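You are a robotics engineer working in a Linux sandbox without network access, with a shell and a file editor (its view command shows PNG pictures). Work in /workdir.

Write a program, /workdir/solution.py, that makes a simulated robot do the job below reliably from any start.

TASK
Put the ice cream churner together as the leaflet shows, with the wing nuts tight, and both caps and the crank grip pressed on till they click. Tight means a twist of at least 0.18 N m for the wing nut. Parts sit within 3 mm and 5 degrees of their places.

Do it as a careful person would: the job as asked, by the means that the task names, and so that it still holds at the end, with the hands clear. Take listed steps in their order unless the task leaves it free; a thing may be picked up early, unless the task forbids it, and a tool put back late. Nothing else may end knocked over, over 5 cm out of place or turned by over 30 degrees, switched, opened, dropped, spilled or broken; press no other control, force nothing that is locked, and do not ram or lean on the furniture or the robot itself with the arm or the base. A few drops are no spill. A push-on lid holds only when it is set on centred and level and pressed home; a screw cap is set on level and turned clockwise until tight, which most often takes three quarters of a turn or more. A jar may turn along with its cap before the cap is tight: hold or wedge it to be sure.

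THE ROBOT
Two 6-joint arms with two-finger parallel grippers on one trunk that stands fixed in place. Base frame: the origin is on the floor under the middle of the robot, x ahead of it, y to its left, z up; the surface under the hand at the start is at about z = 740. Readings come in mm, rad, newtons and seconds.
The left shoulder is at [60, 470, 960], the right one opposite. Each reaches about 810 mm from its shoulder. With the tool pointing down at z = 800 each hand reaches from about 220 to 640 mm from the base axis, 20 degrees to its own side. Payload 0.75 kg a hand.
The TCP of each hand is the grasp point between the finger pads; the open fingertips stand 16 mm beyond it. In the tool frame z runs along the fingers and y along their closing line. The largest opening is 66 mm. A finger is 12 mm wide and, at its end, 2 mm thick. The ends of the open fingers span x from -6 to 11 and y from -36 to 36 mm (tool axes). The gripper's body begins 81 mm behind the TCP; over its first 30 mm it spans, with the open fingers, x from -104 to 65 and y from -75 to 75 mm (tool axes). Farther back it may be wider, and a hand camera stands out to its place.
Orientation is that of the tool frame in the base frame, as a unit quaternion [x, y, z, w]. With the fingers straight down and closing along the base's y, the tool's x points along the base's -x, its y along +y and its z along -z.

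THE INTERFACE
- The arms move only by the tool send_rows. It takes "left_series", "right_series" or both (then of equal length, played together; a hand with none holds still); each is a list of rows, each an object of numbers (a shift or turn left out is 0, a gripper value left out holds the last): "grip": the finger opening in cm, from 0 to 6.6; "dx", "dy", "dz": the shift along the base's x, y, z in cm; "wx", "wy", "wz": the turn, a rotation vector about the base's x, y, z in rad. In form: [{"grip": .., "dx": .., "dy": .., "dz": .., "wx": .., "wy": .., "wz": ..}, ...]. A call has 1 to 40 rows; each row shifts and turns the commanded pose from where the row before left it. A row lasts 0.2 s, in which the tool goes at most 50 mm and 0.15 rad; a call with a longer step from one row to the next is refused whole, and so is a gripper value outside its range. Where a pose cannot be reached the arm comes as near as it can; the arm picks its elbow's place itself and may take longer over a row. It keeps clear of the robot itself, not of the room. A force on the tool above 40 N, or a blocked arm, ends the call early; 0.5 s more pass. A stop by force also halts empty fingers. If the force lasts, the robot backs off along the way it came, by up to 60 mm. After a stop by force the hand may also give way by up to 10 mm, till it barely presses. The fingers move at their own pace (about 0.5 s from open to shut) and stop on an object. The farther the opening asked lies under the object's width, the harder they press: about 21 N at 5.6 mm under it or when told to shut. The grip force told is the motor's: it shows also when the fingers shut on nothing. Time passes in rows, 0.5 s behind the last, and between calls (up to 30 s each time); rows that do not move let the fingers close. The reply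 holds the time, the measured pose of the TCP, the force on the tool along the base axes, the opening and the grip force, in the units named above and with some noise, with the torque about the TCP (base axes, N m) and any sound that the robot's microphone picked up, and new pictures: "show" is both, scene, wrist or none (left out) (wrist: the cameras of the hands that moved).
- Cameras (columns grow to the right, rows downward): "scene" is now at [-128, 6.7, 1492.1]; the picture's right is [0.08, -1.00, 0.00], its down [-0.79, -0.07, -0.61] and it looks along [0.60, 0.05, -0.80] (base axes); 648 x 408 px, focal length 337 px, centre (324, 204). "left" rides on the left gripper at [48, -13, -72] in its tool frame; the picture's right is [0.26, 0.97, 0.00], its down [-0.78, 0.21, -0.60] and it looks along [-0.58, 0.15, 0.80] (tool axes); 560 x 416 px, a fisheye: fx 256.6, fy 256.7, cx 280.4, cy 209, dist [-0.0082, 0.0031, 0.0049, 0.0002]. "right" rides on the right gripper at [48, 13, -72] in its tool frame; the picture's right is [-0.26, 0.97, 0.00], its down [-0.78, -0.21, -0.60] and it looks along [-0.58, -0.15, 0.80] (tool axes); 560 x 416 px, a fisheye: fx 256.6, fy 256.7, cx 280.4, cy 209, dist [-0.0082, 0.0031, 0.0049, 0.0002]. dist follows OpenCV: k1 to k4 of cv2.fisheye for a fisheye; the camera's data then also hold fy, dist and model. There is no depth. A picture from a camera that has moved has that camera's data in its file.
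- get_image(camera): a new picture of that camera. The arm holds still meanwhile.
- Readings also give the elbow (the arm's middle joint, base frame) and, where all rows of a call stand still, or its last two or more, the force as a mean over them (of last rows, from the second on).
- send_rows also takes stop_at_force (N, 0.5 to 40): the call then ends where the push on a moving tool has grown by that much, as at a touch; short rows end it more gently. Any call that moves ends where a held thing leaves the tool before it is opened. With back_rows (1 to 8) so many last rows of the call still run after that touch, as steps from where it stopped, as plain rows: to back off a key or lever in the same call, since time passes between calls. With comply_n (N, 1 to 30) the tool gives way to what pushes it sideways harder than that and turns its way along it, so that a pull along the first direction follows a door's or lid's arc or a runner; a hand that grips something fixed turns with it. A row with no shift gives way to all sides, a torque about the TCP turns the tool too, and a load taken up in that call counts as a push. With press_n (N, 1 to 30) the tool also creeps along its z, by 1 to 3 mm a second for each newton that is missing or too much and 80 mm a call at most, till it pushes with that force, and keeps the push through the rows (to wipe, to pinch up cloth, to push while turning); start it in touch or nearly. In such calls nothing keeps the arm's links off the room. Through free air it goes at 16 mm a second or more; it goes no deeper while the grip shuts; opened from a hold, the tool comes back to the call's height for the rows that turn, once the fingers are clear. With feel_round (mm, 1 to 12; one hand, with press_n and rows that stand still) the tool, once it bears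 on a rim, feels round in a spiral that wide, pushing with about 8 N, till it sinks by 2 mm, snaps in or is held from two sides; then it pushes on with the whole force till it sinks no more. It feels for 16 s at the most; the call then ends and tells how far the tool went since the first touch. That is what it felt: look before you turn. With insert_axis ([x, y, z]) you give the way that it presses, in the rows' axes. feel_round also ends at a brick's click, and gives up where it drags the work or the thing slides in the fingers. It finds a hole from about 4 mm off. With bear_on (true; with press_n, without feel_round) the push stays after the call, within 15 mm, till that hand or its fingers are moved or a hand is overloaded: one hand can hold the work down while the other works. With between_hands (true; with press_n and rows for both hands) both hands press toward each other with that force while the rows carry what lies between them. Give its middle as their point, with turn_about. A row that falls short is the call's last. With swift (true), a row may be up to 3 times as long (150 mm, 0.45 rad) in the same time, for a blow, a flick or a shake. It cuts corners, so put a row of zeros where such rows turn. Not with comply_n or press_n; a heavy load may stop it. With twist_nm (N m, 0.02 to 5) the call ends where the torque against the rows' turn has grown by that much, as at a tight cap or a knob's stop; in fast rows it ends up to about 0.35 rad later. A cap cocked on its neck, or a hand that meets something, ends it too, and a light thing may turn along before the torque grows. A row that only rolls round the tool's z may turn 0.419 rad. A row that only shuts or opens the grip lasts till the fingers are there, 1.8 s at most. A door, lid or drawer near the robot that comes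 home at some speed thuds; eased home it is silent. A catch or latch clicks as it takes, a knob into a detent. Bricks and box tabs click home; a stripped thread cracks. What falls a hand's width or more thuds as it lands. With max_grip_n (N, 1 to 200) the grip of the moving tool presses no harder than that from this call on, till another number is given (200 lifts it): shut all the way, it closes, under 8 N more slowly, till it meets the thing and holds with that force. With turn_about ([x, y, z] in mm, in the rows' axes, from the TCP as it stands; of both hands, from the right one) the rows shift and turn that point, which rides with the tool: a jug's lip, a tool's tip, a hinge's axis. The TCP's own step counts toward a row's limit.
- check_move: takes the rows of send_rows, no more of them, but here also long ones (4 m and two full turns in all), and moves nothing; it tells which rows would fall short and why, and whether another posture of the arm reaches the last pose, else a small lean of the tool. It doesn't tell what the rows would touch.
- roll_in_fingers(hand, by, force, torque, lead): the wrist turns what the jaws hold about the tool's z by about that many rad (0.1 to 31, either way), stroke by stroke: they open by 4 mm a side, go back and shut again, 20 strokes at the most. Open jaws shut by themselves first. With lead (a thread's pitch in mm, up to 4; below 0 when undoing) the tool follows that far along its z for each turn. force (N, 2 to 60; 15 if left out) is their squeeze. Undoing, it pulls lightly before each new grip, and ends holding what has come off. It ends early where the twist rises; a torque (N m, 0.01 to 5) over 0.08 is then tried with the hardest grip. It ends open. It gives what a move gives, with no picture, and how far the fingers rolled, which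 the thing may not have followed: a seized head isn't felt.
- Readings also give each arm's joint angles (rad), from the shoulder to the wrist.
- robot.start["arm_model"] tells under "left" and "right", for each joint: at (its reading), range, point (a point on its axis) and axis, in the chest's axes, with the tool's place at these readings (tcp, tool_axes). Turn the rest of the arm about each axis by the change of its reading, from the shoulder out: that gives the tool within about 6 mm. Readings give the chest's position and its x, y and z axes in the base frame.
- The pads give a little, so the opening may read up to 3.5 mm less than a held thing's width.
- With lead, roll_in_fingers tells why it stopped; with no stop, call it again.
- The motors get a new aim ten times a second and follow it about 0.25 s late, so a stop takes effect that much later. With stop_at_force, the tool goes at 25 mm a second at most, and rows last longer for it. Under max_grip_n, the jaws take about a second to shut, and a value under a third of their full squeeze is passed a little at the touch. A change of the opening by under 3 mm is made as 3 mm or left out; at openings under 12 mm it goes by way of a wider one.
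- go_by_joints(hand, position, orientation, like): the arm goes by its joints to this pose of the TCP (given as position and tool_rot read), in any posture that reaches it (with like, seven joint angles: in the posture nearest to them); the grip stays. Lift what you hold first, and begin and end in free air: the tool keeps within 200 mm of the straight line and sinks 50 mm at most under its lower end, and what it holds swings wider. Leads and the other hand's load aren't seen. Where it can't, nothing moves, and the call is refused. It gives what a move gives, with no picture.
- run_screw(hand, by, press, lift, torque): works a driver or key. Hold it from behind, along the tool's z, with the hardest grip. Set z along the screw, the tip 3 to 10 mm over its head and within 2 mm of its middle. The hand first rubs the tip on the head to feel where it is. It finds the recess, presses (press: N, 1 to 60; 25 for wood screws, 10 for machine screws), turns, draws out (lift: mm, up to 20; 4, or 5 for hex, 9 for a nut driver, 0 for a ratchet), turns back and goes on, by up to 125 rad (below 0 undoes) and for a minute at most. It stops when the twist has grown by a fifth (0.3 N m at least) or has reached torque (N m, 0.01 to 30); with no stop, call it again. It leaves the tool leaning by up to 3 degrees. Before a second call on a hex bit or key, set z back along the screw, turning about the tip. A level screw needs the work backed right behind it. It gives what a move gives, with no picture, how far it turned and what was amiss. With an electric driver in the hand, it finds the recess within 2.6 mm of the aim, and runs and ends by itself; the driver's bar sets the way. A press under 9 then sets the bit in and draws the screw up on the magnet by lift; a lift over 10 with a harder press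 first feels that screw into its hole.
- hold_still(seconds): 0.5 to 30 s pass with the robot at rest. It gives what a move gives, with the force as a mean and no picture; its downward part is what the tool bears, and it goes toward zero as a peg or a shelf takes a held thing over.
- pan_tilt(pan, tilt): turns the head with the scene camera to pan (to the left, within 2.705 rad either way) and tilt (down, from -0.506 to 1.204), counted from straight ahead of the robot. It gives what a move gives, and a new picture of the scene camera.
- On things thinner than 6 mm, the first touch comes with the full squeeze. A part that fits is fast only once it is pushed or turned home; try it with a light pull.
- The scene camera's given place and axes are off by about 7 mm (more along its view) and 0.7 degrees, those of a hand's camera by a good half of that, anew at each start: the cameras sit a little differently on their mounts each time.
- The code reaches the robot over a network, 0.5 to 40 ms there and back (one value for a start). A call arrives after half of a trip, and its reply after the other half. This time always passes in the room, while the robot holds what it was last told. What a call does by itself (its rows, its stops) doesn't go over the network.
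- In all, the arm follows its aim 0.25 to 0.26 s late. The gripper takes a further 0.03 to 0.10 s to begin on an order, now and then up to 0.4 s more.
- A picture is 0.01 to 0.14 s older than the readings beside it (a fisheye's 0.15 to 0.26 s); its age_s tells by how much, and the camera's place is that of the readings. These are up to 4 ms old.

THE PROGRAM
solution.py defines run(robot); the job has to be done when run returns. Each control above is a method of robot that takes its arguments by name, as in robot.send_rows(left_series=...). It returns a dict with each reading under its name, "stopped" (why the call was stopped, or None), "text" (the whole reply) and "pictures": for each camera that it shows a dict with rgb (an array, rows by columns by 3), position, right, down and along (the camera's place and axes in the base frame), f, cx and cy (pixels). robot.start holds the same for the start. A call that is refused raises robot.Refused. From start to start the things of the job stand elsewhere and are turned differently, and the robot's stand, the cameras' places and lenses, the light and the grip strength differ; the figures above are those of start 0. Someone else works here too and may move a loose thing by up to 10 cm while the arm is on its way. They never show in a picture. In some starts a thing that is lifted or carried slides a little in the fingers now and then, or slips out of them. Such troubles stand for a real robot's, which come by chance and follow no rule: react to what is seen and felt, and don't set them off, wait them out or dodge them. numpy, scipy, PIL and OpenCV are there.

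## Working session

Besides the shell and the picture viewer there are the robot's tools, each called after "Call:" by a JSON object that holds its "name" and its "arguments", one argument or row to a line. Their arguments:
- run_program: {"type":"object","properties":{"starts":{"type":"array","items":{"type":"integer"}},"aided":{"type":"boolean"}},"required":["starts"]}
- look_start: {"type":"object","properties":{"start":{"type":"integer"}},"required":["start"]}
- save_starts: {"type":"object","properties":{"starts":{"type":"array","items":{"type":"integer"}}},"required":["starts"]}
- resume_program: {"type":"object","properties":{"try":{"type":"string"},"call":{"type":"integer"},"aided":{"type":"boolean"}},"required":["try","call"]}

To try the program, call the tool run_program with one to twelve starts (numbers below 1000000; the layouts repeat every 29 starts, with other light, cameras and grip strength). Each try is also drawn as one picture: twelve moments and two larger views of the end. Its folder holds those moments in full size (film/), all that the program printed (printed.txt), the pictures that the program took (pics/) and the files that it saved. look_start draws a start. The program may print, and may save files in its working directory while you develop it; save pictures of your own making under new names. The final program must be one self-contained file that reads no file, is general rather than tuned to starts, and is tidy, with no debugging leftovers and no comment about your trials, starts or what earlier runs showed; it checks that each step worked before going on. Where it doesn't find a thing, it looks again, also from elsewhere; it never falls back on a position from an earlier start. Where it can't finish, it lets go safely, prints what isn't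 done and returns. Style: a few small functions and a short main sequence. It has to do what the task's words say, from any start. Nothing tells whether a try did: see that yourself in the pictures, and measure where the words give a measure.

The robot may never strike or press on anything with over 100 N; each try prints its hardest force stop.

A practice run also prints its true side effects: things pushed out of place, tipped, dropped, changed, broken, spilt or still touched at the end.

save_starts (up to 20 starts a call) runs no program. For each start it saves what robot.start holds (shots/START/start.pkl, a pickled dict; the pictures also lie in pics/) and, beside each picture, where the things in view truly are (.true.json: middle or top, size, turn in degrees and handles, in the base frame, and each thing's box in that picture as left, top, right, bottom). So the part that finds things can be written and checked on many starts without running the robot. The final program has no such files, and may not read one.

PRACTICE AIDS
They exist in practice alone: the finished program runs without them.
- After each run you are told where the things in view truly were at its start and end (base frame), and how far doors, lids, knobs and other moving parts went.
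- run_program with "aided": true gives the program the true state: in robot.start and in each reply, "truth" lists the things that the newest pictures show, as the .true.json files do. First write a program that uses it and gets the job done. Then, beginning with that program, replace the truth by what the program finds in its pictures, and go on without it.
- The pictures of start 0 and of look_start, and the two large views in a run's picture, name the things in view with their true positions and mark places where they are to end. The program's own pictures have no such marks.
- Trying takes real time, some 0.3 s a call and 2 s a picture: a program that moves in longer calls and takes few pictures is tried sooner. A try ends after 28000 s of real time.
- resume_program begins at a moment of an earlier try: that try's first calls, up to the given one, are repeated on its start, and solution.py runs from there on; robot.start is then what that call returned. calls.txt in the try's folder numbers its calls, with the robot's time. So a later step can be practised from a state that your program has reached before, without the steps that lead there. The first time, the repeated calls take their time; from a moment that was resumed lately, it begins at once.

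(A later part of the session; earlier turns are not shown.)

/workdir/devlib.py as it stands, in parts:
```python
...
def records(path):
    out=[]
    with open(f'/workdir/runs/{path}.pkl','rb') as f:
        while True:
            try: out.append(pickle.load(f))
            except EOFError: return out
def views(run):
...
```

```bash
cd /workdir; export OMP_NUM_THREADS=1 OPENBLAS_NUM_THREADS=1; sed -n 55,64p runs/052_start47/printed.txt | cut -c1-150; sed -n 108,122p runs/052_start47/printed.txt | cut -c1-150; echo; sed -n 80,90p runs/052_start51/printed.txt | cut -c1-150; sed -n 112,172p runs/052_start51/printed.txt | cut -c1-150; PAD=40 python3 v.py 052_start47 pack 320 331 423; cp tmp/a.png tmp/b.png
```

```text
  see 152 pack 0.64 [ 0.06 -0.06 -0.66 -0.03  0.05 -0.51]
STATE 152 real 539 s cpu 99 s rss 432
carry 152 pack left 1.1 [388.02 328.27 789.5 ]
  see 155 pack 0.7 [ 0.64  0.06 -1.07  0.03  0.   -0.33]
  shut 21.6 21 [ 0.64 -0.22 -0.3 ] 22.9
  hold 164 0.68 [-0.15  0.88 -0.52  0.19  0.45  0.09] 21.6
Trying again: stopped in row 4 (left hand): the held thing left the tool; the commanded pose is now the measured one. @ 165
  churner 0.54 [-0.36 -0.1   0.35  0.03  0.01 -0.22] 1
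stock [('pack', 0.11), ('pack', 0.52), ('pack', 0.58), ('large gear', 0.65), ('lid', 0.64), ('bridge', 0.71), ('can', 0.49), ('dasher', 0.51), ('small
  found pack 0.66 [368.54 374.73 755.14] 1.59
  churner 0.44 [ 0.74 -0.9   0.35  0.02 -0.02  0.82] 2
  see 275 pack 0.53 [ 0.99 -0.61 -0.02 -0.02 -0.   -0.83]
STATE 275 real 847 s cpu 130 s rss 432
carry 275 pack left inf [368.54 374.73 755.14]
raising 1.1 (np.int64(3), np.int64(4)) left
  see 279 pack 0.66 [ 0.22 -1.13 -1.54  0.31  0.5   0.27]
  stub 288 0.0 [-0.33  0.88 -2.77] 18.0
Trying again: the fingers missed the pack's stub. @ 288
STATE 291 real 873 s cpu 131 s rss 432
carry 291 pack left inf [368.5  373.76 753.62]
raising 1.1 (np.int64(3), np.int64(4)) left
  see 294 pack 0.65 [ 3.2   3.21 -0.27 -0.05 -0.06 -0.14]
  stub 303 0.0 [ 0.53  1.02 -4.18] 17.9
Trying again: the fingers missed the pack's stub. @ 303
STATE 306 real 892 s cpu 133 s rss 432

  see 204 pack 0.75 [-0.66 -0.49 -0.53  0.07  0.1  -0.07]
STATE 204 real 651 s cpu 120 s rss 426
carry 204 pack left 0.73 [392.21 262.88 788.87]
  see 207 pack 0.67 [ 0.14 -0.03  0.31  0.06  0.1   0.37]
  shut 21.4 21 [ 0.1  -0.93  0.98] 33.5
  hold 216 0.59 [-0.17 -0.92  0.23 -0.09  0.26  0.54] 21.4
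Trying again: stopped in row 6 (left hand): the held thing left the tool; the commanded pose is now the measured one. @ 217
  churner 0.54 [0.53 1.18 0.09 0.02 0.02 0.11] 1
stock [('pack', 0.12), ('lid', 0.6), ('bridge', 0.75), ('can', 0.61), ('dasher', 0.56), ('small gear', 0.66), ('rest', 0.7), ('grip', 0.72), ('white c
  found pack 0.59 [440.25 277.54 755.24] 1.58
STATE 258 real 789 s cpu 145 s rss 426
  sink 10.0 [-0.8  -0.48 10.61 -0.04  0.09 -0.  ] [1.4, -3.7, -0.7]
  sink 1.0 [-0.24  1.08  1.14  0.19  0.02  0.08] [-0.5, 1.5, -1.4]
  sink -0.5 [-1.63  0.45  1.44  0.27  0.14 -0.18] [-3.8, 10.1, -1.3]
  hold 309 0.7 [ 0.08 -0.1   0.03 -0.13 -0.03  0.11] 21.4
  home [-1.44  0.23  1.57  0.12  0.09 -0.06]
  churner 0.49 [-0.61 -0.58  0.    0.01 -0.   -0.57] 1
  see 313 pack 0.71 [-0.73  0.55  0.4  -0.01  0.    0.26]
STATE 313 real 924 s cpu 151 s rss 426
carry 313 pack left inf [440.25 277.54 755.24]
raising 1.82 (np.int64(0), np.int64(8)) left
  see 316 pack 0.72 [ 0.68 -0.83 -1.89  0.14 -0.1  -0.65]
  stub 325 0.0 [ 4.19  0.67 -4.64] 25.3
Trying again: the fingers missed the pack's stub. @ 325
STATE 328 real 947 s cpu 152 s rss 426
carry 328 pack left inf [440.76 276.35 753.38]
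raising 1.82 (np.int64(0), np.int64(8)) left
  see 331 pack 0.72 [-13.68   9.28   0.12   0.26  -0.07  -0.78]
Trying again: the pack lies otherwise than thought. @ 331
STATE 331 real 951 s cpu 153 s rss 426
carry 331 pack left inf [426.82 285.28 753.44]
raising 1.79 (np.int64(0), np.int64(8)) left
  see 334 pack 0.71 [-0.01 -0.16  0.13 -0.04  0.02  0.03]
  stub 343 0.0 [ 3.97  0.39 -4.24] 26.1
Trying again: the fingers missed the pack's stub. @ 343
STATE 346 real 967 s cpu 154 s rss 426
carry 346 pack left inf [426.81 285.11 753.57]
raising 1.79 (np.int64(0), np.int64(8)) left
  see 349 pack 0.73 [-15.51   7.34  -0.07  -0.2    0.13   1.01]
Trying again: the pack lies otherwise than thought. @ 349
STATE 349 real 970 s cpu 155 s rss 426
carry 349 pack left inf [411.6  293.02 753.49]
raising 1.78 (np.int64(3), np.int64(8)) left
  see 352 pack 0.71 [ 0.14 -0.1   0.02  0.01 -0.02  0.07]
  stub 361 8.9 [ 2.73  0.75 -5.28] 32.7
Trying again: stopped in row 7 (left hand): the held thing left the tool; the commanded pose is now the measured one. @ 362
  churner 0.56 [ 0.5   1.14  0.51  0.02 -0.01  0.42] 1
stock [('lid', 0.58), ('bridge', 0.73), ('can', 0.54), ('dasher', 0.15), ('small gear', 0.66), ('rest', 0.7), ('grip', 0.73), ('white cap', 0.58), ('b
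  found pack 0.58 [375.66 315.49 756.74] 1.55
  found dasher 0.45 [255.2  370.32 826.  ] 0.0
STATE 403 real 1119 s cpu 191 s rss 426
carry 403 pack left inf [375.66 315.49 756.74]
raising 1.7 (np.int64(0), np.int64(2)) left
  see 406 pack 0.43 [ 2.93  1.25 -1.14 -1.77  0.99 -0.19]
  stub 415 0.0 [ 3.86 -0.15 -3.97] 25.3
Trying again: the fingers missed the pack's stub. @ 415
STATE 418 real 1158 s cpu 192 s rss 426
carry 418 pack left inf [377.65 315.05 755.54]
raising 1.7 (np.int64(0), np.int64(2)) left
  see 421 pack 0.51 [-16.09   7.39  -1.37   0.95  -0.55   1.19]
Trying again: the pack lies otherwise than thought. @ 421
STATE 421 real 1163 s cpu 193 s rss 426
carry 421 pack left inf [362.53 324.2  754.21]
raising 1.71 (np.int64(3), np.int64(2)) left
  see 424 pack 0.6 [-2.73  1.31 -0.83  0.21 -0.15 -0.03]
  stub 433 8.9 [ 2.97 -0.99 -4.33] 32.9
  raised 434 8.9 [-0.45 -1.46  4.18  0.18  0.63  0.05]
  see 441 pack 0.69 [-8.51  0.63 -1.75 -0.01 -0.02  1.76]
STATE 441 real 1192 s cpu 194 s rss 426
carry 441 pack left 5.7 [365.28 320.32 787.77]
  see 444 pack 0.65 [-1.6   1.8   1.04  0.13  0.13  0.21]
  shut 21.4 21 [-0.09 -0.6  -0.18] 33.2
```

View /workdir/tmp/b.png

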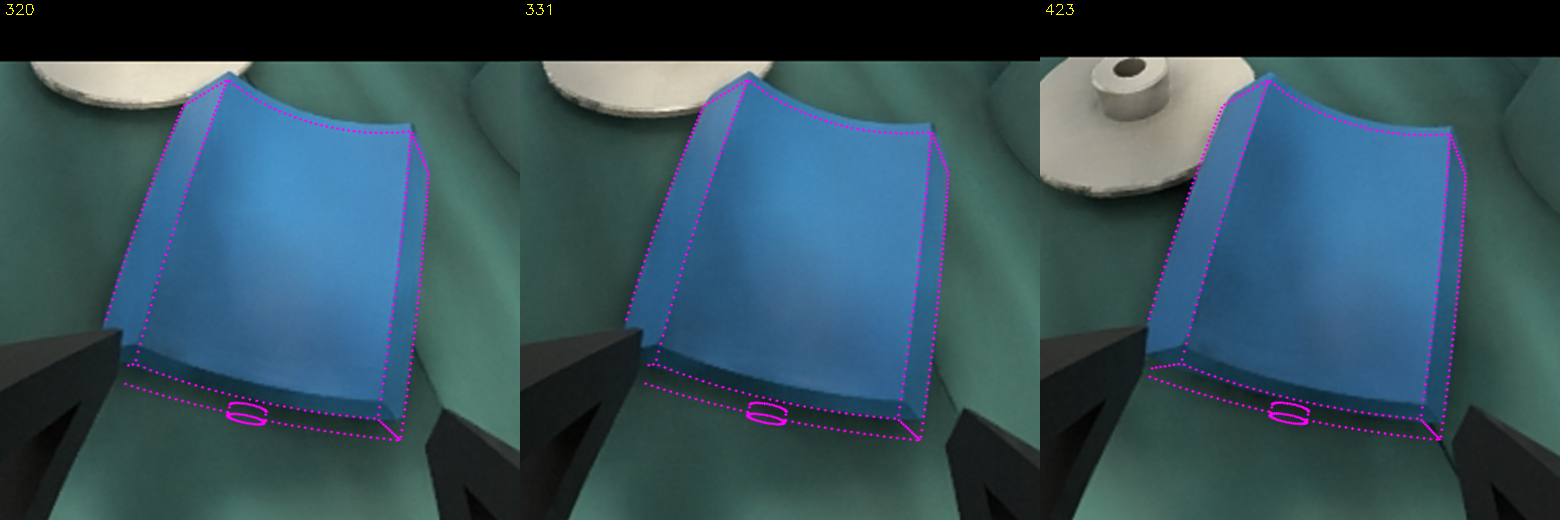

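```bash
cd /workdir; export OMP_NUM_THREADS=1 OPENBLAS_NUM_THREADS=1; sed -n 450,470p runs/052_start49/printed.txt | cut -c1-150; sed -n 494,503p runs/052_start49/printed.txt | cut -c1-150; echo; sed -n 496,531p runs/052_start50/printed.txt | cut -c1-150; python3 - <<'EOF'
from devlib import *
for d in records('052_start50/sends'):
    if 1096<d['n']<1130: print(d['n'],d['side'],d['w'],d['held'],repr(d['text'][-120:]) if 'hear' in d['text'] or 'sound' in d['text'] else '')
print(d['text'])
V=views('052_start49'); print([(n,v.held) for n,v in V.items() if 940<n<1030])
EOF
```

```text
  churner 0.54 [ 0.28 -0.19 -0.1   0.   -0.01  0.16] 1
  see 944 large gear 0.67 [ 0.09  0.08  0.01  0.02  0.01 -0.06]
STATE 944 real 2726 s cpu 232 s rss 431
carry 944 grip right 2.04 [ 531.98 -377.52  749.5 ]
  see 948 grip 0.59 [ 1.65  0.44  0.28 -0.   -0.02  0.38]
  shut 17.9 19 [0.76 0.55 0.98] 30.2
  hold 957 0.52 [ 0.6   0.68  0.11  0.11 -0.13  0.42] 17.9
  hold 960 0.48 [-0.01 -0.06  0.37  0.18  0.19  0.04] 17.9
  hold 962 0.52 [-0.18 -0.38  0.48 -0.33  0.39 -0.03] 17.9
  hold 964 0.6 [ 0.31  0.41 -0.66  0.31 -0.64 -0.26] 17.9
  churner 0.5 [0.28 0.52 0.03 0.04 0.   0.07] 1
  see 964 large gear 0.65 [-0.02 -0.16  0.04  0.05  0.04  0.12]
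  hold 969 0.61 [-0.1   0.03 -0.05 -0.01  0.12 -0.4 ] 17.9
  over 24 [ 0.04  0.7  22.92  0.13  0.4  -0.45]
  sink 11.0 [ 1.79  2.54 19.65  1.07 -0.06 -0.4 ] [0.6, -1.1, 6.9]
  push [ 0.04  0.3  19.92  0.19 -0.12  0.12]
  hold 973 0.6 [-0.03  0.    0.03  0.03  0.05 -0.4 ] 17.9
  over 24 [ 0.12  0.11 23.48 -0.    0.13 -0.17]
  sink 11.0 [ 2.1   2.36 19.96  1.13 -0.3  -0.58] [1.0, -1.4, 5.8]
  push [ 0.37  0.5  19.92  0.1  -0.13 -0.14]
  hold 977 0.59 [ 0.03 -0.    0.01 -0.01 -0.04 -0.41] 17.9
Trying again: the grip does not go in. @ 1001
STATE 1010 real 2997 s cpu 237 s rss 431
carry 1010 grip right 2.05 [ 534.19 -377.57  749.72]
  see 1013 grip 0.6 [-0.33 -1.91 -0.19  0.    0.02 -0.07]
  shut 17.9 19 [0.07 0.68 0.96] 29.6
  hold 1020 0.53 [-0.05  0.64 -0.11  0.19  0.19  0.35] 17.9
  hold 1023 0.49 [ 0.21 -0.39  0.5  -1.   -0.37 -0.2 ] 17.9
  hold 1025 0.51 [-0.22 -0.36  0.29 -0.39  0.43 -0.13] 17.9
  hold 1027 0.6 [ 0.23  0.43 -0.68  0.3  -0.54 -0.4 ] 17.9
  churner 0.4 [ 0.23 -0.08 -0.08  0.02 -0.   -0.34] 2

  churner 0.51 [-0.09 -0.16  0.01  0.    0.    0.01] 1
  see 1086 black cap 0.51 [ 0.23 -0.17 -0.82  0.02 -0.01  0.  ]
STATE 1086 real 3397 s cpu 445 s rss 654
carry 1086 white cap right 0.28 [ 457.85 -324.26  748.  ]
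  see 1089 white cap 0.59 [ 0.87  0.59  0.44 -0.   -0.02  0.  ]
  shut 13.9 15 [0.72 0.33 0.74] 25.9
  hold 1097 0.66 [-0.23 -0.21  0.44  0.16  0.06  0.02] 13.9
  hold 1099 0.56 [ 0.    0.12 -0.    0.1   0.03 -0.13] 13.9
  hold 1101 0.58 [-0.23 -0.99 -2.26  1.21  1.38  0.67] 13.9
  hold 1103 0.49 [-0.01  0.03  0.04 -0.04 -0.   -0.03] 13.9
  churner 0.44 [-0.1  -0.12  0.09 -0.    0.04 -0.06] 2
  see 1103 bridge 0.53 [ 0.1  -0.17  0.1   0.16 -0.03 -0.07]
  hold 1105 0.52 [ 0.03 -0.1  -0.04 -0.06 -0.01 -0.04] 13.9
  over 13 [-1.14  0.26 11.64  0.12  0.19 -0.13]
  sink 1.0 [ 0.66  0.68  0.92 -0.08 -0.   -0.06] [2.4, 4.1, 2.9]
  press 14 [-0.03 -0.26  0.92 -0.11  0.16 -0.14] False
  press 20 [-0.44 -0.36 -1.89 -0.19  0.37 -0.16] False
  churner 0.48 [ 0.29  0.04  0.09 -0.01 -0.    0.03] 2
  see 1113 white cap 0.53 [-0.46 -0.13  1.03 -0.02  0.01 -0.  ]
STATE 1113 real 3484 s cpu 448 s rss 654
  churner 0.39 [ 0.31  1.44  0.1  -0.02  0.   -0.33] 2
  see 1119 white cap 0.54 [ 0.01  0.24  1.59 -0.03 -0.09  0.  ]
  press 18 [ 0.07 -0.74  0.23 -0.17  0.24 -0.  ] False
  press 26 [-0.43 -1.45 -1.56 -0.41  0.31  0.02] False
  press 32 [-0.04 -1.35 -1.57 -0.35  0.2   0.07] False
  press 37 [-0.01 -1.22 -1.56 -0.26  0.16  0.07] False
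Trying again: the white cap does not click. @ 1129
STATE 1132 real 3562 s cpu 450 s rss 654
  churner 0.41 [ 0.09 -0.06 -0.16 -0.03  0.01  0.03] 2
  see 1138 white cap 0.35 [-0.05 -0.49 -1.4   0.03  0.04 -0.01]
Trying again: the white cap is not on its pin. @ 1138
  churner 0.37 [-0.2  -0.14  0.01 -0.02  0.   -0.29] 2
  see 1144 white cap 0.52 [ 0.34  0.81  1.05  5.07 -3.47  0.  ]
  see 1144 white cap 0.52 [ 0.36  0.81 -3.92  5.14 -3.59  0.  ]
  see 1144 white cap 0.52 [ 0.35  0.8  -7.9   5.14 -3.48  0.  ]
  fished white cap 0.52 1.05 0.11 False
1097 right [-0.4   0.6  -2.1   0.03 -0.1   0.  ] white cap 
1098 right [-2.4   0.    0.2   0.09 -0.03  0.04] white cap 
1099 right [-0.3  -1.7   0.8   0.1  -0.05  0.  ] white cap 
1100 right [-1.   -1.3  -1.2   0.02  0.01  0.04] white cap 
1101 right [-0.6  -1.5  -0.7   0.05  0.07  0.05] white cap 
1102 right [ 2.4   2.8   1.5  -0.16  0.02 -0.06] white cap 
1103 right [ 2.9   1.5   0.5  -0.07  0.01  0.  ] white cap 
1104 right [ 0.2   0.1   3.2  -0.06 -0.02 -0.07] white cap 
1105 right [-0.5   0.1   1.9  -0.04 -0.02 -0.09] white cap 
1106 right [ 2.4   4.1   2.9   0.02  0.   -0.05] white cap 
1107 right [ 0.7   2.1   2.4  -0.09  0.07 -0.02] white cap 
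1108 right [-3.5  -4.9   0.9   0.15 -0.04  0.  ] white cap 
1109 right [ 1.    2.1   1.2  -0.06  0.02 -0.03] white cap 
1110 right [ 1.3   0.8   1.6  -0.02  0.08  0.  ] None 
1111 right [ 0.    1.6  -1.   -0.04 -0.04 -0.03] None 
1112 right [-0.3   1.1  -0.3  -0.06 -0.01 -0.03] None 
1113 right [ 0.1   0.7  -0.4  -0.08  0.02  0.01] None 
1114 right [-2.4  -3.7  -1.   -0.13  0.04  0.04] None 
1115 right [-1.8  -3.6  -1.8  -0.07  0.07 -0.01] None 
1116 right [-1.   -1.7  -1.1   0.04  0.06  0.01] None 
1117 right [-1.4  -0.8  -0.7   0.    0.06  0.02] None 
1118 right [ 1.1   1.2  -1.1   0.05 -0.07 -0.01] None 
1119 right [ 1.5   2.1  -0.9   0.03 -0.11  0.  ] None 
1120 right [ 3.1   3.6   1.1  -0.12  0.02  0.  ] None 
1121 right [ 0.8  -0.4  -0.6  -0.12  0.05  0.05] None 
1122 right [ 0.7   1.7   2.7  -0.14  0.02 -0.06] None 
1123 right [-1.4  -0.3   2.1   0.05 -0.07 -0.07] None 
1124 right [-2.5  -1.7  -1.3  -0.06  0.03 -0.03] None 
1125 right [ 0.1   0.2   2.7  -0.09  0.07  0.  ] None 
1126 right [-1.3  -0.8   3.2  -0.08  0.03 -0.02] None 
1127 right [-1.   -1.8   7.3  -0.01  0.09 -0.05] None 
1128 right [ 0.9   1.5   6.8  -0.15  0.14 -0.01] None 
1129 right [-1.   -0.3  -1.8  -0.04 -0.05 -0.03] None 
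t: 3219.5
left_position: [315.8, 544.1, 1088.7]
left_tool_rot: [-0.136, 0.99, -0.031, 0.001]
left_wrist_force: [-0.4, -0.2, -0.3]
left_moment: [0.0, -0.01, -0.02]
left_opening: 65.6
left_grip_force: 0.1
left_joint angles: [-0.328, -0.297, 0.0, 1.787, 0.061, 1.662, -0.051]
left_elbow: [31.0, 460.1, 1263.9]
right_position: [359.2, -86.7, 973.4]
right_tool_rot: [-0.414, 0.907, 0.02, 0.074]
right_wrist_force: [1.1, 0.8, -0.5]
right_moment: [-0.09, -0.01, -0.02]
right_opening: 0.0
right_grip_force: 20.9
right_joint angles: [0.923, 0.356, 0.0, 1.381, -0.038, 1.257, 0.075]
right_elbow: [157.0, -341.8, 1219.8]
right joints allow a turn about the tool's z of: [2.967, -3.142]
chest position: [-0.0, -0.0, 960.0]
chest axes: [[1.0, 0.0, 0.0], [0.0, 1.0, 0.0], [0.0, 0.0, 1.0]]
head pan, tilt: [0.0, 0.901]
[(944, None), (948, None), (957, 'grip'), (960, 'grip'), (962, 'grip'), (964, 'grip'), (969, 'grip'), (973, 'grip'), (977, 'grip'), (981, 'grip'), (986, 'grip'), (990, 'grip'), (995, 'grip'), (999, 'grip'), (1013, None), (1020, 'grip'), (1023, 'grip'), (1025, 'grip'), (1027, 'grip')]
```

```bash
cd /workdir && ls && wc -l src/*.py
```

```text
__pycache__
build.py
c1.py
c10.py
c11.py
c12.py
c13.py
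c14.py
c15.py
c16.py
c17.py
c18.py
c19.py
c2.py
c20.py
c3.py
c4.py
c5.py
c6.py
c7.py
c8.py
c9.py
calib.py
crop.py
d1.py
d2.py
dev.py
dev2.py
devlib.py
drift.py
ed.py
g1.py
g2.py
k1.py
k2.py
kin.py
layouts.py
mdl.py
mont.py
p1.py
p2.py
p3.py
pics
plt.py
q.py
r1.py
r2.py
runs
s.py
sc.py
sc2.py
shots
slips.py
solution.py
src
start0
surv.py
t1.py
t2.py
t3.py
t4.py
t5.py
t6.py
t7.py
t8.py
t9.py
tab.py
tilt.py
tmp
tru.py
undist.py
v.py
   179 src/arm.py
   339 src/bench.py
   120 src/fit.py
    91 src/geom.py
    34 src/hand.py
   358 src/job.py
    57 src/kine.py
    61 src/parts.py
   336 src/plan.py
   158 src/shapes.py
   188 src/things.py
   113 src/tune.py
   109 src/view.py
  2143 total
```

```bash
cd /workdir && cat src/job.py
```

```text
from bench import *


# ---------------------------------------------------------------- the churner

NUT_SEAT, NUT_REST = POST_TOP + 8, 5.7  # the height of a tight nut, and how much higher a loose one rests on its stud
Seat = namedtuple("Seat", "base at turns entries twist asides", defaults=(0, (0, 0, 0)))
SEATS = {  # on what a part sits and where, in how many turns, the heights at which it enters, its play about z, and
    # how far along its x it has most room at each entry
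    "pack": Seat("tub", (0, 0, TUB_FLOOR), 4, (78, 57, 6), 0.04, (-3, 2, 1)),
    "can": Seat("tub", (0, 0, TUB_FLOOR), 24, (96,)), "dasher": Seat("can", (0, 0, 4.3), 4, (110,)),
    "lid": Seat("can", (0, 0, 109), 24, (66, 36, 6)), "bridge": Seat("tub", (0, 0, POST_TOP), 2, (38, 16, 7)),
    "nut": Seat("tub", (POST, 0, NUT_SEAT), 4, ()), "small gear": Seat("bridge", (0, 0, 8), 4, (30, 17), 0.1),
    "large gear": Seat("bridge", (*AXLE, 9), 1, (29, 7), 0.03), "grip": Seat("large gear", (*CRANK, 8), 24, (20,)),
    "black cap": Seat("bridge", (*AXLE, 30), 24, (8,)), "white cap": Seat("bridge", (0, 0, 29), 24, (9,))}
NOWHERE = np.zeros((0, 4, 4))
BY_THE_HUB = frame((PINCH[0], 0, 20.5), Y * np.pi)
PECKS = np.r_[[(0, 0, 0), (0, 0, 1), (0, 0, -1)], np.c_[circle(2, 5), [0, 2, -2, 1, -1]]]


def levelled(pose):
    return upright(*pose[:2, 3], yaw_of(pose), pose[2, 3])


def base_pose(bench, kind):
    base = levelled(bench.all(SEATS[kind].base)[0].pose)
    return frame(base[:3, 3], bench.all("tub")[0].pose[:3, :3]) if kind == "dasher" else base


def seats(bench, kind):
    """The poses in which a part of that kind may yet be seated."""
    base, seat = base_pose(bench, kind), SEATS[kind]
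    local = [frame(seat.at) @ turn @ turned(Z, np.pi / 4 * (kind == "pack")) for turn in quarters(seat.turns)]
    if kind == "nut":
        local += [turned(Z, np.pi) @ pose for pose in local]
    taken = [thing.middle for thing in bench.all(kind) if thing.seated]
    return np.array([base @ pose for pose in local
                     if all(norm(apply(base @ pose, SHAPES[kind].middle) - middle) > 30 for middle in taken)])


def survey(bench, arm, tool):
    """Looks at the churner from both sides of a tool pose and from above it, and gives the views."""
    tool, views = bench.above(arm, tool), []
    for side in (1, -1, 0):
        q = arm.angles(bench.above(arm, frame(tool[:3, :3] @ (-20 * abs(side), 60 * side, 0) * (1, 1, 0)) @ tool, 0))
        if leeway(q) > 0.03 or not side:
            bench.travel(arm, q)
            views.append(bench.look(arm))
    if not bench.track_churner(views):
        raise Lost("the churner is not where it was")
    return views


def sight(bench, arm, seat):
    """Looks at the seat for the held part, and gives its corrected pose."""
    kind = arm.held.kind
    local = inv(base_pose(bench, kind)) @ seat
    if not bench.refit(survey(bench, arm, seat @ arm.hold), bench.all(SEATS[kind].base)[0], 1.5, 0.02):
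        raise Lost(f"the {SEATS[kind].base} is not where it was")
    return base_pose(bench, kind) @ local


def offset(arm, seat):
    """The step from a seat to where the held thing is."""
    return gap(seat, arm.tool @ inv(arm.hold))


def poise(bench, arm, seat, height):
    """Brings the held thing to rest exactly above its seat, and once more if it has slid in the fingers."""
    if abs(offset(arm, seat)[2] - height) > 16:
        arm.slide(raised(seat, height + 10) @ arm.hold)
    for _ in range(2):
        arm.alight(raised(seat, height) @ arm.hold)
        bench.look(arm)
        trace("  over", height, offset(arm, seat) * DEG)
        if norm(offset(arm, raised(seat, height))[:3] * (1, 1, 0.5)) < 1.6:
            return


def sink(arm, seat, height):
    """Lowers the held thing by stages to a height above its seat, pushing where it sticks; tells if it got there."""
    start = offset(arm, seat)[2]
    for stage in np.linspace(start, height, int(abs(start - height) / 25) + 2)[1:]:
        arm.slide(raised(seat, stage) @ arm.hold, pace=6)
        trace("  sink", stage, offset(arm, seat) * DEG, arm.reply[arm.side + "_wrist_force"])
        if offset(arm, seat)[2] > stage + 3.5 and arm.held.kind != "pack":
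            arm.press(raised(seat, offset(arm, seat)[2] - 1) @ arm.hold, 10)
            trace("  push", offset(arm, seat) * DEG)
        if offset(arm, seat)[2] > stage + 4:
            return False
    return True


def enter(bench, arm, seat, number):
    """Gets the held thing past an entry, pecking round about if it is held up there, and gives the seat as met."""
    fitting = SEATS[arm.held.kind]
    entry, aside = fitting.entries[number], fitting.asides[number]
    for i, (x, y, turn) in enumerate(PECKS):
        met = seat @ turned(Z, turn * fitting.twist)
        tried = frame((x, y, 0)) @ met @ frame(X * aside)
        if number and arm.held.kind == "pack":
            sink(arm, tried, entry + 4)
        elif i or not number:
            poise(bench, arm, tried, entry + 4)
        if sink(arm, tried, max(entry - 9, 1)) or arm.held.tight:
            return met
    raise Trouble(f"the {arm.held.kind} does not go in")


def sink_home(bench, arm, seat):
    """Lowers the held thing onto its seat, and tells if a picture shows it there."""
    sink(arm, seat, -0.5)
    bench.look(arm)
    trace("  home", offset(arm, seat) * DEG)
    return offset(arm, seat)[2] < 3 and norm(offset(arm, seat)[:2]) < 5 and norm(offset(arm, seat)[3:5]) < 0.1


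def click(arm, tool, forces):
    """Presses straight down toward a tool pose, ever harder, till the part under the hand clicks."""
    for force in forces:
        if not arm.pressed.tight:
            arm.press(raised(tool, gap(tool, arm.tool)[2] - 1), force)
            trace("  press", force, gap(tool, arm.tool) * DEG, arm.pressed.tight)


def press_home(bench, thing):
    """Presses a part that sits on its pin down with the shut fingertips."""
    costs = pick_costs(bench.arms, bench.table, thing, bench.relief(thing))
    arm, grasp = np.unravel_index(costs.argmin(), costs.shape)
    arm, tool = bench.arms[arm], thing.pose @ grasps_for(thing.kind).poses[grasp]
    if costs.min() == np.inf or not bench.refit(survey(bench, arm, tool), thing, 1, 0.02):
        thing.seated = False
        raise Lost(f"the {thing.kind} is not on its pin")
    tips = apply(tool, finger_points(0)[0])
    top = apply(thing.pose, Z * thing.shape.points[:, 2].max())
    tool, arm.pressed = frame(top - tips[tips[:, 2] < tips[:, 2].min() + 0.7].mean(0)) @ tool, thing
    arm.grip(0)
    arm.slide(raised(tool, 16))
    arm.alight(raised(tool, 5))
    arm.slide(tool, pace=6)
    click(arm, tool, (18, 26, 32, 37))
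    bench.rise(arm)
    if not thing.tight:
        raise Trouble(f"the {thing.kind} does not click")


def start_nut(bench, arm, seat):
    """Sets the held nut on its stud and turns it till it has taken the thread."""
    for peck in PECKS[[0, 0, 3]]:
        if lean_of(arm.hold @ inv(BY_THE_HUB)) > 0.1 or arm.hold[2, 3] > BY_THE_HUB[2, 3] + 4:
            raise Trouble("the nut has slid in the fingers")
        poise(bench, arm, nudged(seat, np.r_[peck[:2], 0, 0, 0, 0]), 12)
        arm.slide(raised(seat, 3) @ arm.hold, pace=6)
        hold, axis = arm.hold, inv(arm.hold)[:3, 3]
        arm.roll(4.5, axis, twist_nm=0.3)
        bench.look(arm, *[turned(Z, -lag) @ hold for lag in (0.25, 0.5)])
        trace("  started", offset(arm, seat) * DEG, lean_of(arm.held.pose) * 57.3, arm.stopped)
        if 2 < offset(arm, seat)[2] < NUT_REST + 1.7:
            return seat @ frame(Z * (NUT_REST - 0.6), Z * yaw_of(inv(seat) @ arm.held.pose))
        arm.slide(raised(arm.tool, 3))
        arm.roll(-2.8 - arm.aim[5], axis, twist_nm=0.15)
        arm.slide(raised(arm.tool, 8))
        bench.look(arm, hold)
    raise Trouble("the nut does not take")


def hub_grasp(arm, nut):
    """The tool pose that takes a nut on its stud by the hub, clear of the bridge, with half a turn left to go."""
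    pose = upright(*nut.pose[:2, 3], yaw_of(nut.pose), max(nut.pose[2, 3], TABLE + NUT_SEAT + 1))
    return pose @ turned(Z, np.pi * np.round((1.35 + arm.angles(pose @ BY_THE_HUB)[5]) / np.pi)) @ BY_THE_HUB


def spot_nut(bench, views, nut):
    """Corrects where a nut stands on its stud and how it is turned."""
    height = nut.pose[2, 3]
    if not bench.refit(views, nut, 1.2, 0.3):
        nut.seated = False
        raise Lost("the nut is not on its stud")
    nut.pose = upright(*nut.pose[:2, 3], yaw_of(nut.pose), height)


def stroke(bench, arm, nut):
    """Looks how a nut stands on its stud, gives it up to half a turn, and tells if it is tight."""
    axis, expected = inv(BY_THE_HUB)[:3, 3], nut.middle
    arm.roll(arm.angles(hub_grasp(arm, nut))[5] - arm.aim[5], axis)
    view = arm.look()
    if not bench.track_churner([view]) or norm(nut.middle - expected) > 8:
        raise Trouble("the churner has shifted")
    spot_nut(bench, [view], nut)
    arm.grip(25)
    arm.alight(hub_grasp(arm, nut), 1.5, 3)
    arm.grip(0)
    trace("  hub", arm.opening, gap(hub_grasp(arm, nut), arm.tool) * DEG)
    if not 9 < arm.opening < 18:
        raise Trouble("the fingers missed the nut")
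    start = arm.q[5]
    arm.roll(1.6 - arm.aim[5], axis, twist_nm=0.22)
    trace("  stroke", start, arm.q[5], arm.opening, arm.reply[arm.side + "_moment"][2], nut.pose[2, 3] - TABLE - NUT_SEAT)
    if arm.stopped:
        arm.roll(0.8, axis, 0.04, twist_nm=0.25)
        trace("  proof", arm.q[5], arm.reply[arm.side + "_moment"][2], arm.stopped)
        nut.tight = bool(arm.stopped) and arm.opening > 9
    turn = arm.q[5] - start
    nut.pose = upright(*nut.pose[:2, 3], yaw_of(nut.pose) - turn, max(nut.pose[2, 3] - turn / 6.3, TABLE + NUT_SEAT))
    arm.grip(48)
    arm.slide(raised(arm.tool, 12))
    return nut.tight


def tighten(bench, nut):
    """Screws a started nut down with the nearer hand."""
    arm = bench.nearest_arm(nut)
    views, tub, bridge = survey(bench, arm, hub_grasp(arm, nut)), bench.all("tub")[0], bench.all("bridge")[0]
    nut.pose[:2, 3] = apply(tub.pose, X * POST * np.sign(apply(inv(tub.pose), nut.middle)[0]))[:2]
    bench.refit(views, bridge, 1, 0.01)
    spot_nut(bench, views, nut)
    arm.grip(48)
    bench.hover(arm, hub_grasp(arm, nut))
    arm.slide(raised(hub_grasp(arm, nut), 12))
    any(stroke(bench, arm, nut) for _ in range(18))
    bench.release(arm)
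    bridge.pose = levelled(bridge.pose)
    bench.track_churner([arm.look()])


def insert(bench, arm, seat):
    """Brings the held part home on its seat, lets go of it and checks that it sits there."""
    if arm.held.kind == "nut":
        seat = seat @ turned(Z, arm.angles(seat @ arm.hold)[5] + 2.4)
    thing, seat = arm.held, sight(bench, arm, seat)
    arm.pressed = thing if thing.kind in CLICKING else None
    if thing.kind == "large gear":
        seat = seat @ turned(Z, -wrap(yaw_of(inv(seat) @ bench.all("small gear")[0].pose), np.pi / 6) * 12 / 32)
    for number in range(len(SEATS[thing.kind].entries)):
        seat = enter(bench, arm, seat, number)
    if thing.kind == "nut":
        seat = start_nut(bench, arm, seat)
    elif thing.kind in CLICKING:
        arm.slide(seat @ arm.hold, pace=6)
        click(arm, seat @ arm.hold, (14, 20))
    elif not any(sink_home(bench, arm, seat) for _ in range(2)):
        raise Trouble(f"the {thing.kind} does not go home")
    thing.seated = True
    bench.release(arm)
    thing.pose, view = seat, arm.look()
    bench.track_churner([view])
    if not bench.refit([view], thing, 1.5, 0.2 if thing.kind == "nut" else 0.05) and not thing.tight:
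        thing.seated = bench.refit(survey(bench, arm, arm.tool), thing, 1.5, 0.1)
    if not thing.seated:
        raise Lost(f"the {thing.kind} did not stay in its seat")


def carry(bench, things, goals, reserved=()):
    """Takes one of the things to a goal, or to a spot on the way there."""
    thing, way = min(((t, route(bench.arms, bench.table, t, bench.others(t), goals, reserved)) for t in things),
                     key=lambda pair: pair[1].cost)
    trace("carry", bench.robot.n, thing.kind, way.arm.side, way.cost, thing.middle)
    if way.cost == np.inf and thing.kind == "pack" and lean_of(thing.pose) > 0.7 and bench.stand_up(thing):
        return
    if way.cost == np.inf:
        near = [t for t in bench.others(thing) if t.movable and norm(t.middle[:2] - thing.middle[:2]) < 160]
        if not near or not len(goals):
            raise Lost(f"there is no way to take the {thing.kind}")
        return carry(bench, near, NOWHERE, churner_at(upright(*thing.middle[:2])))
    bench.pick(way.arm, thing, way.grasp)
    place = best_place(way.arm, thing, way.arm.hold, way.arm.opening + 11, bench.relief(thing), way)
    if place is None:
        raise Trouble(f"the {thing.kind} sits askew in the fingers")
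    if place < len(goals):
        insert(bench, way.arm, goals[place])
    else:
        bench.set_down(way.arm, way.places[place])


def place_tub(bench):
    """Makes one move toward having the tub where both arms reach it, and tells if it is there."""
    tub = bench.churner[0]
    if bench.site is not None and (norm(gap(bench.site, tub.pose) * np.repeat([1, POST], 3)) < 25
                                   or any(part.kind == "bridge" for part in bench.churner)):
        return True
    site, blockers = work_site(bench.arms, bench.table, tub, bench.others(*bench.churner), 3 + bench.drags ** 2)
    trace("site", site[:2, 3], yaw_of(site), [t.kind for t in blockers])
    if blockers:
        lane = [Thing("tub", nudged(tub.pose, gap(tub.pose, site) * k / 4)) for k in range(1, 4)]
        carry(bench, blockers, NOWHERE, lane + churner_at(site))
    elif norm(gap(tub.pose, site)) < 1 or not bench.drag(tub, site):
        bench.site, bench.drags = tub.pose, 0
    return False


def search_churner(bench, kind):
    """Looks for a missing part in the seats that are free for it and on the way down to them; tells if it is there."""
    tub, finds = bench.all("tub")[0], []
    arm = bench.nearest_arm(tub)
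    heading = np.arctan2(*(tub.middle - shoulder(arm.side))[1::-1])
    views = survey(bench, arm, tool_pose(tub.middle + Z * 80, heading))
    for seat in {tuple(np.round(apply(seat, SHAPES[kind].middle))): seat for seat in seats(bench, kind)}.values():
        for thing in (Thing(kind, raised(seat, height)) for height in (0, 5, *SEATS[kind].entries)):
            if bench.refit(views, thing, 3, 0.2) and thing.score > thing.least + 0.1:
                finds.append((thing, norm(thing.middle - apply(seat, thing.shape.middle))))
    if finds:
        thing, distance = max(finds, key=lambda pair: pair[0].score)
        orient(views, thing, solids(bench.things))
        thing.seated = distance < 3 and lean_of(thing.pose) < 0.1
        bench.things.append(thing)
        trace("  fished", kind, thing.score, distance, lean_of(thing.pose), thing.seated)
    return bool(finds)


def recover(bench, kind):
    """Finds anew whatever is no longer where it was thought to be."""
    tub = bench.all("tub")[0]
    aloft = [t for t in bench.all(kind) if t.movable and norm(t.middle[:2] - tub.middle[:2]) < 120]
    bench.things = [thing for thing in bench.things if thing not in aloft]
    if not aloft or not search_churner(bench, kind):
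        bench.take_stock()


def fit_parts(bench, kind):
    """Makes one move toward having all parts of a kind fitted, and tells if they are."""
    if len(bench.all(kind)) < KINDS[kind].count and not search_churner(bench, kind):
        raise Lost(f"the {kind} is not to be seen")
    left = [thing for thing in bench.all(kind) if not thing.done]
    started = [t for t in left if t.seated or kind == "nut" and t.pose[2, 3] > TABLE + NUT_SEAT - 4]
    if started:
        started[0].seated = True
        (tighten if kind == "nut" else press_home)(bench, started[0])
    elif left:
        carry(bench, left, seats(bench, kind))
    return not left


def persist(bench, kind):
    """Makes move after move till a step of the leaflet is done, and picks up the pieces after each trouble."""
    lost = False
    for _ in range({"pack": 50, "nut": 30}.get(kind, 16)):
        try:
            if lost:
                recover(bench, kind)
            lost = False
            keep(bench)  # DEV
            if place_tub(bench) and fit_parts(bench, kind):
                return True
        except Trouble as trouble:
            print(f"Trying again: {trouble}.")
            lost = isinstance(trouble, Lost)
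            bench.clear_hands()
    return False


def run(robot):
    bench, steps = Bench(robot), list(SEATS)
    if bench.learn() or bench.all("tub"):
        watch(bench)  # DEV
        while steps and persist(bench, steps[0]):
            steps.pop(0)
        bench.withdraw()
    print(f"Not done: {', '.join(steps)}." if steps else "The churner is put together.")
```

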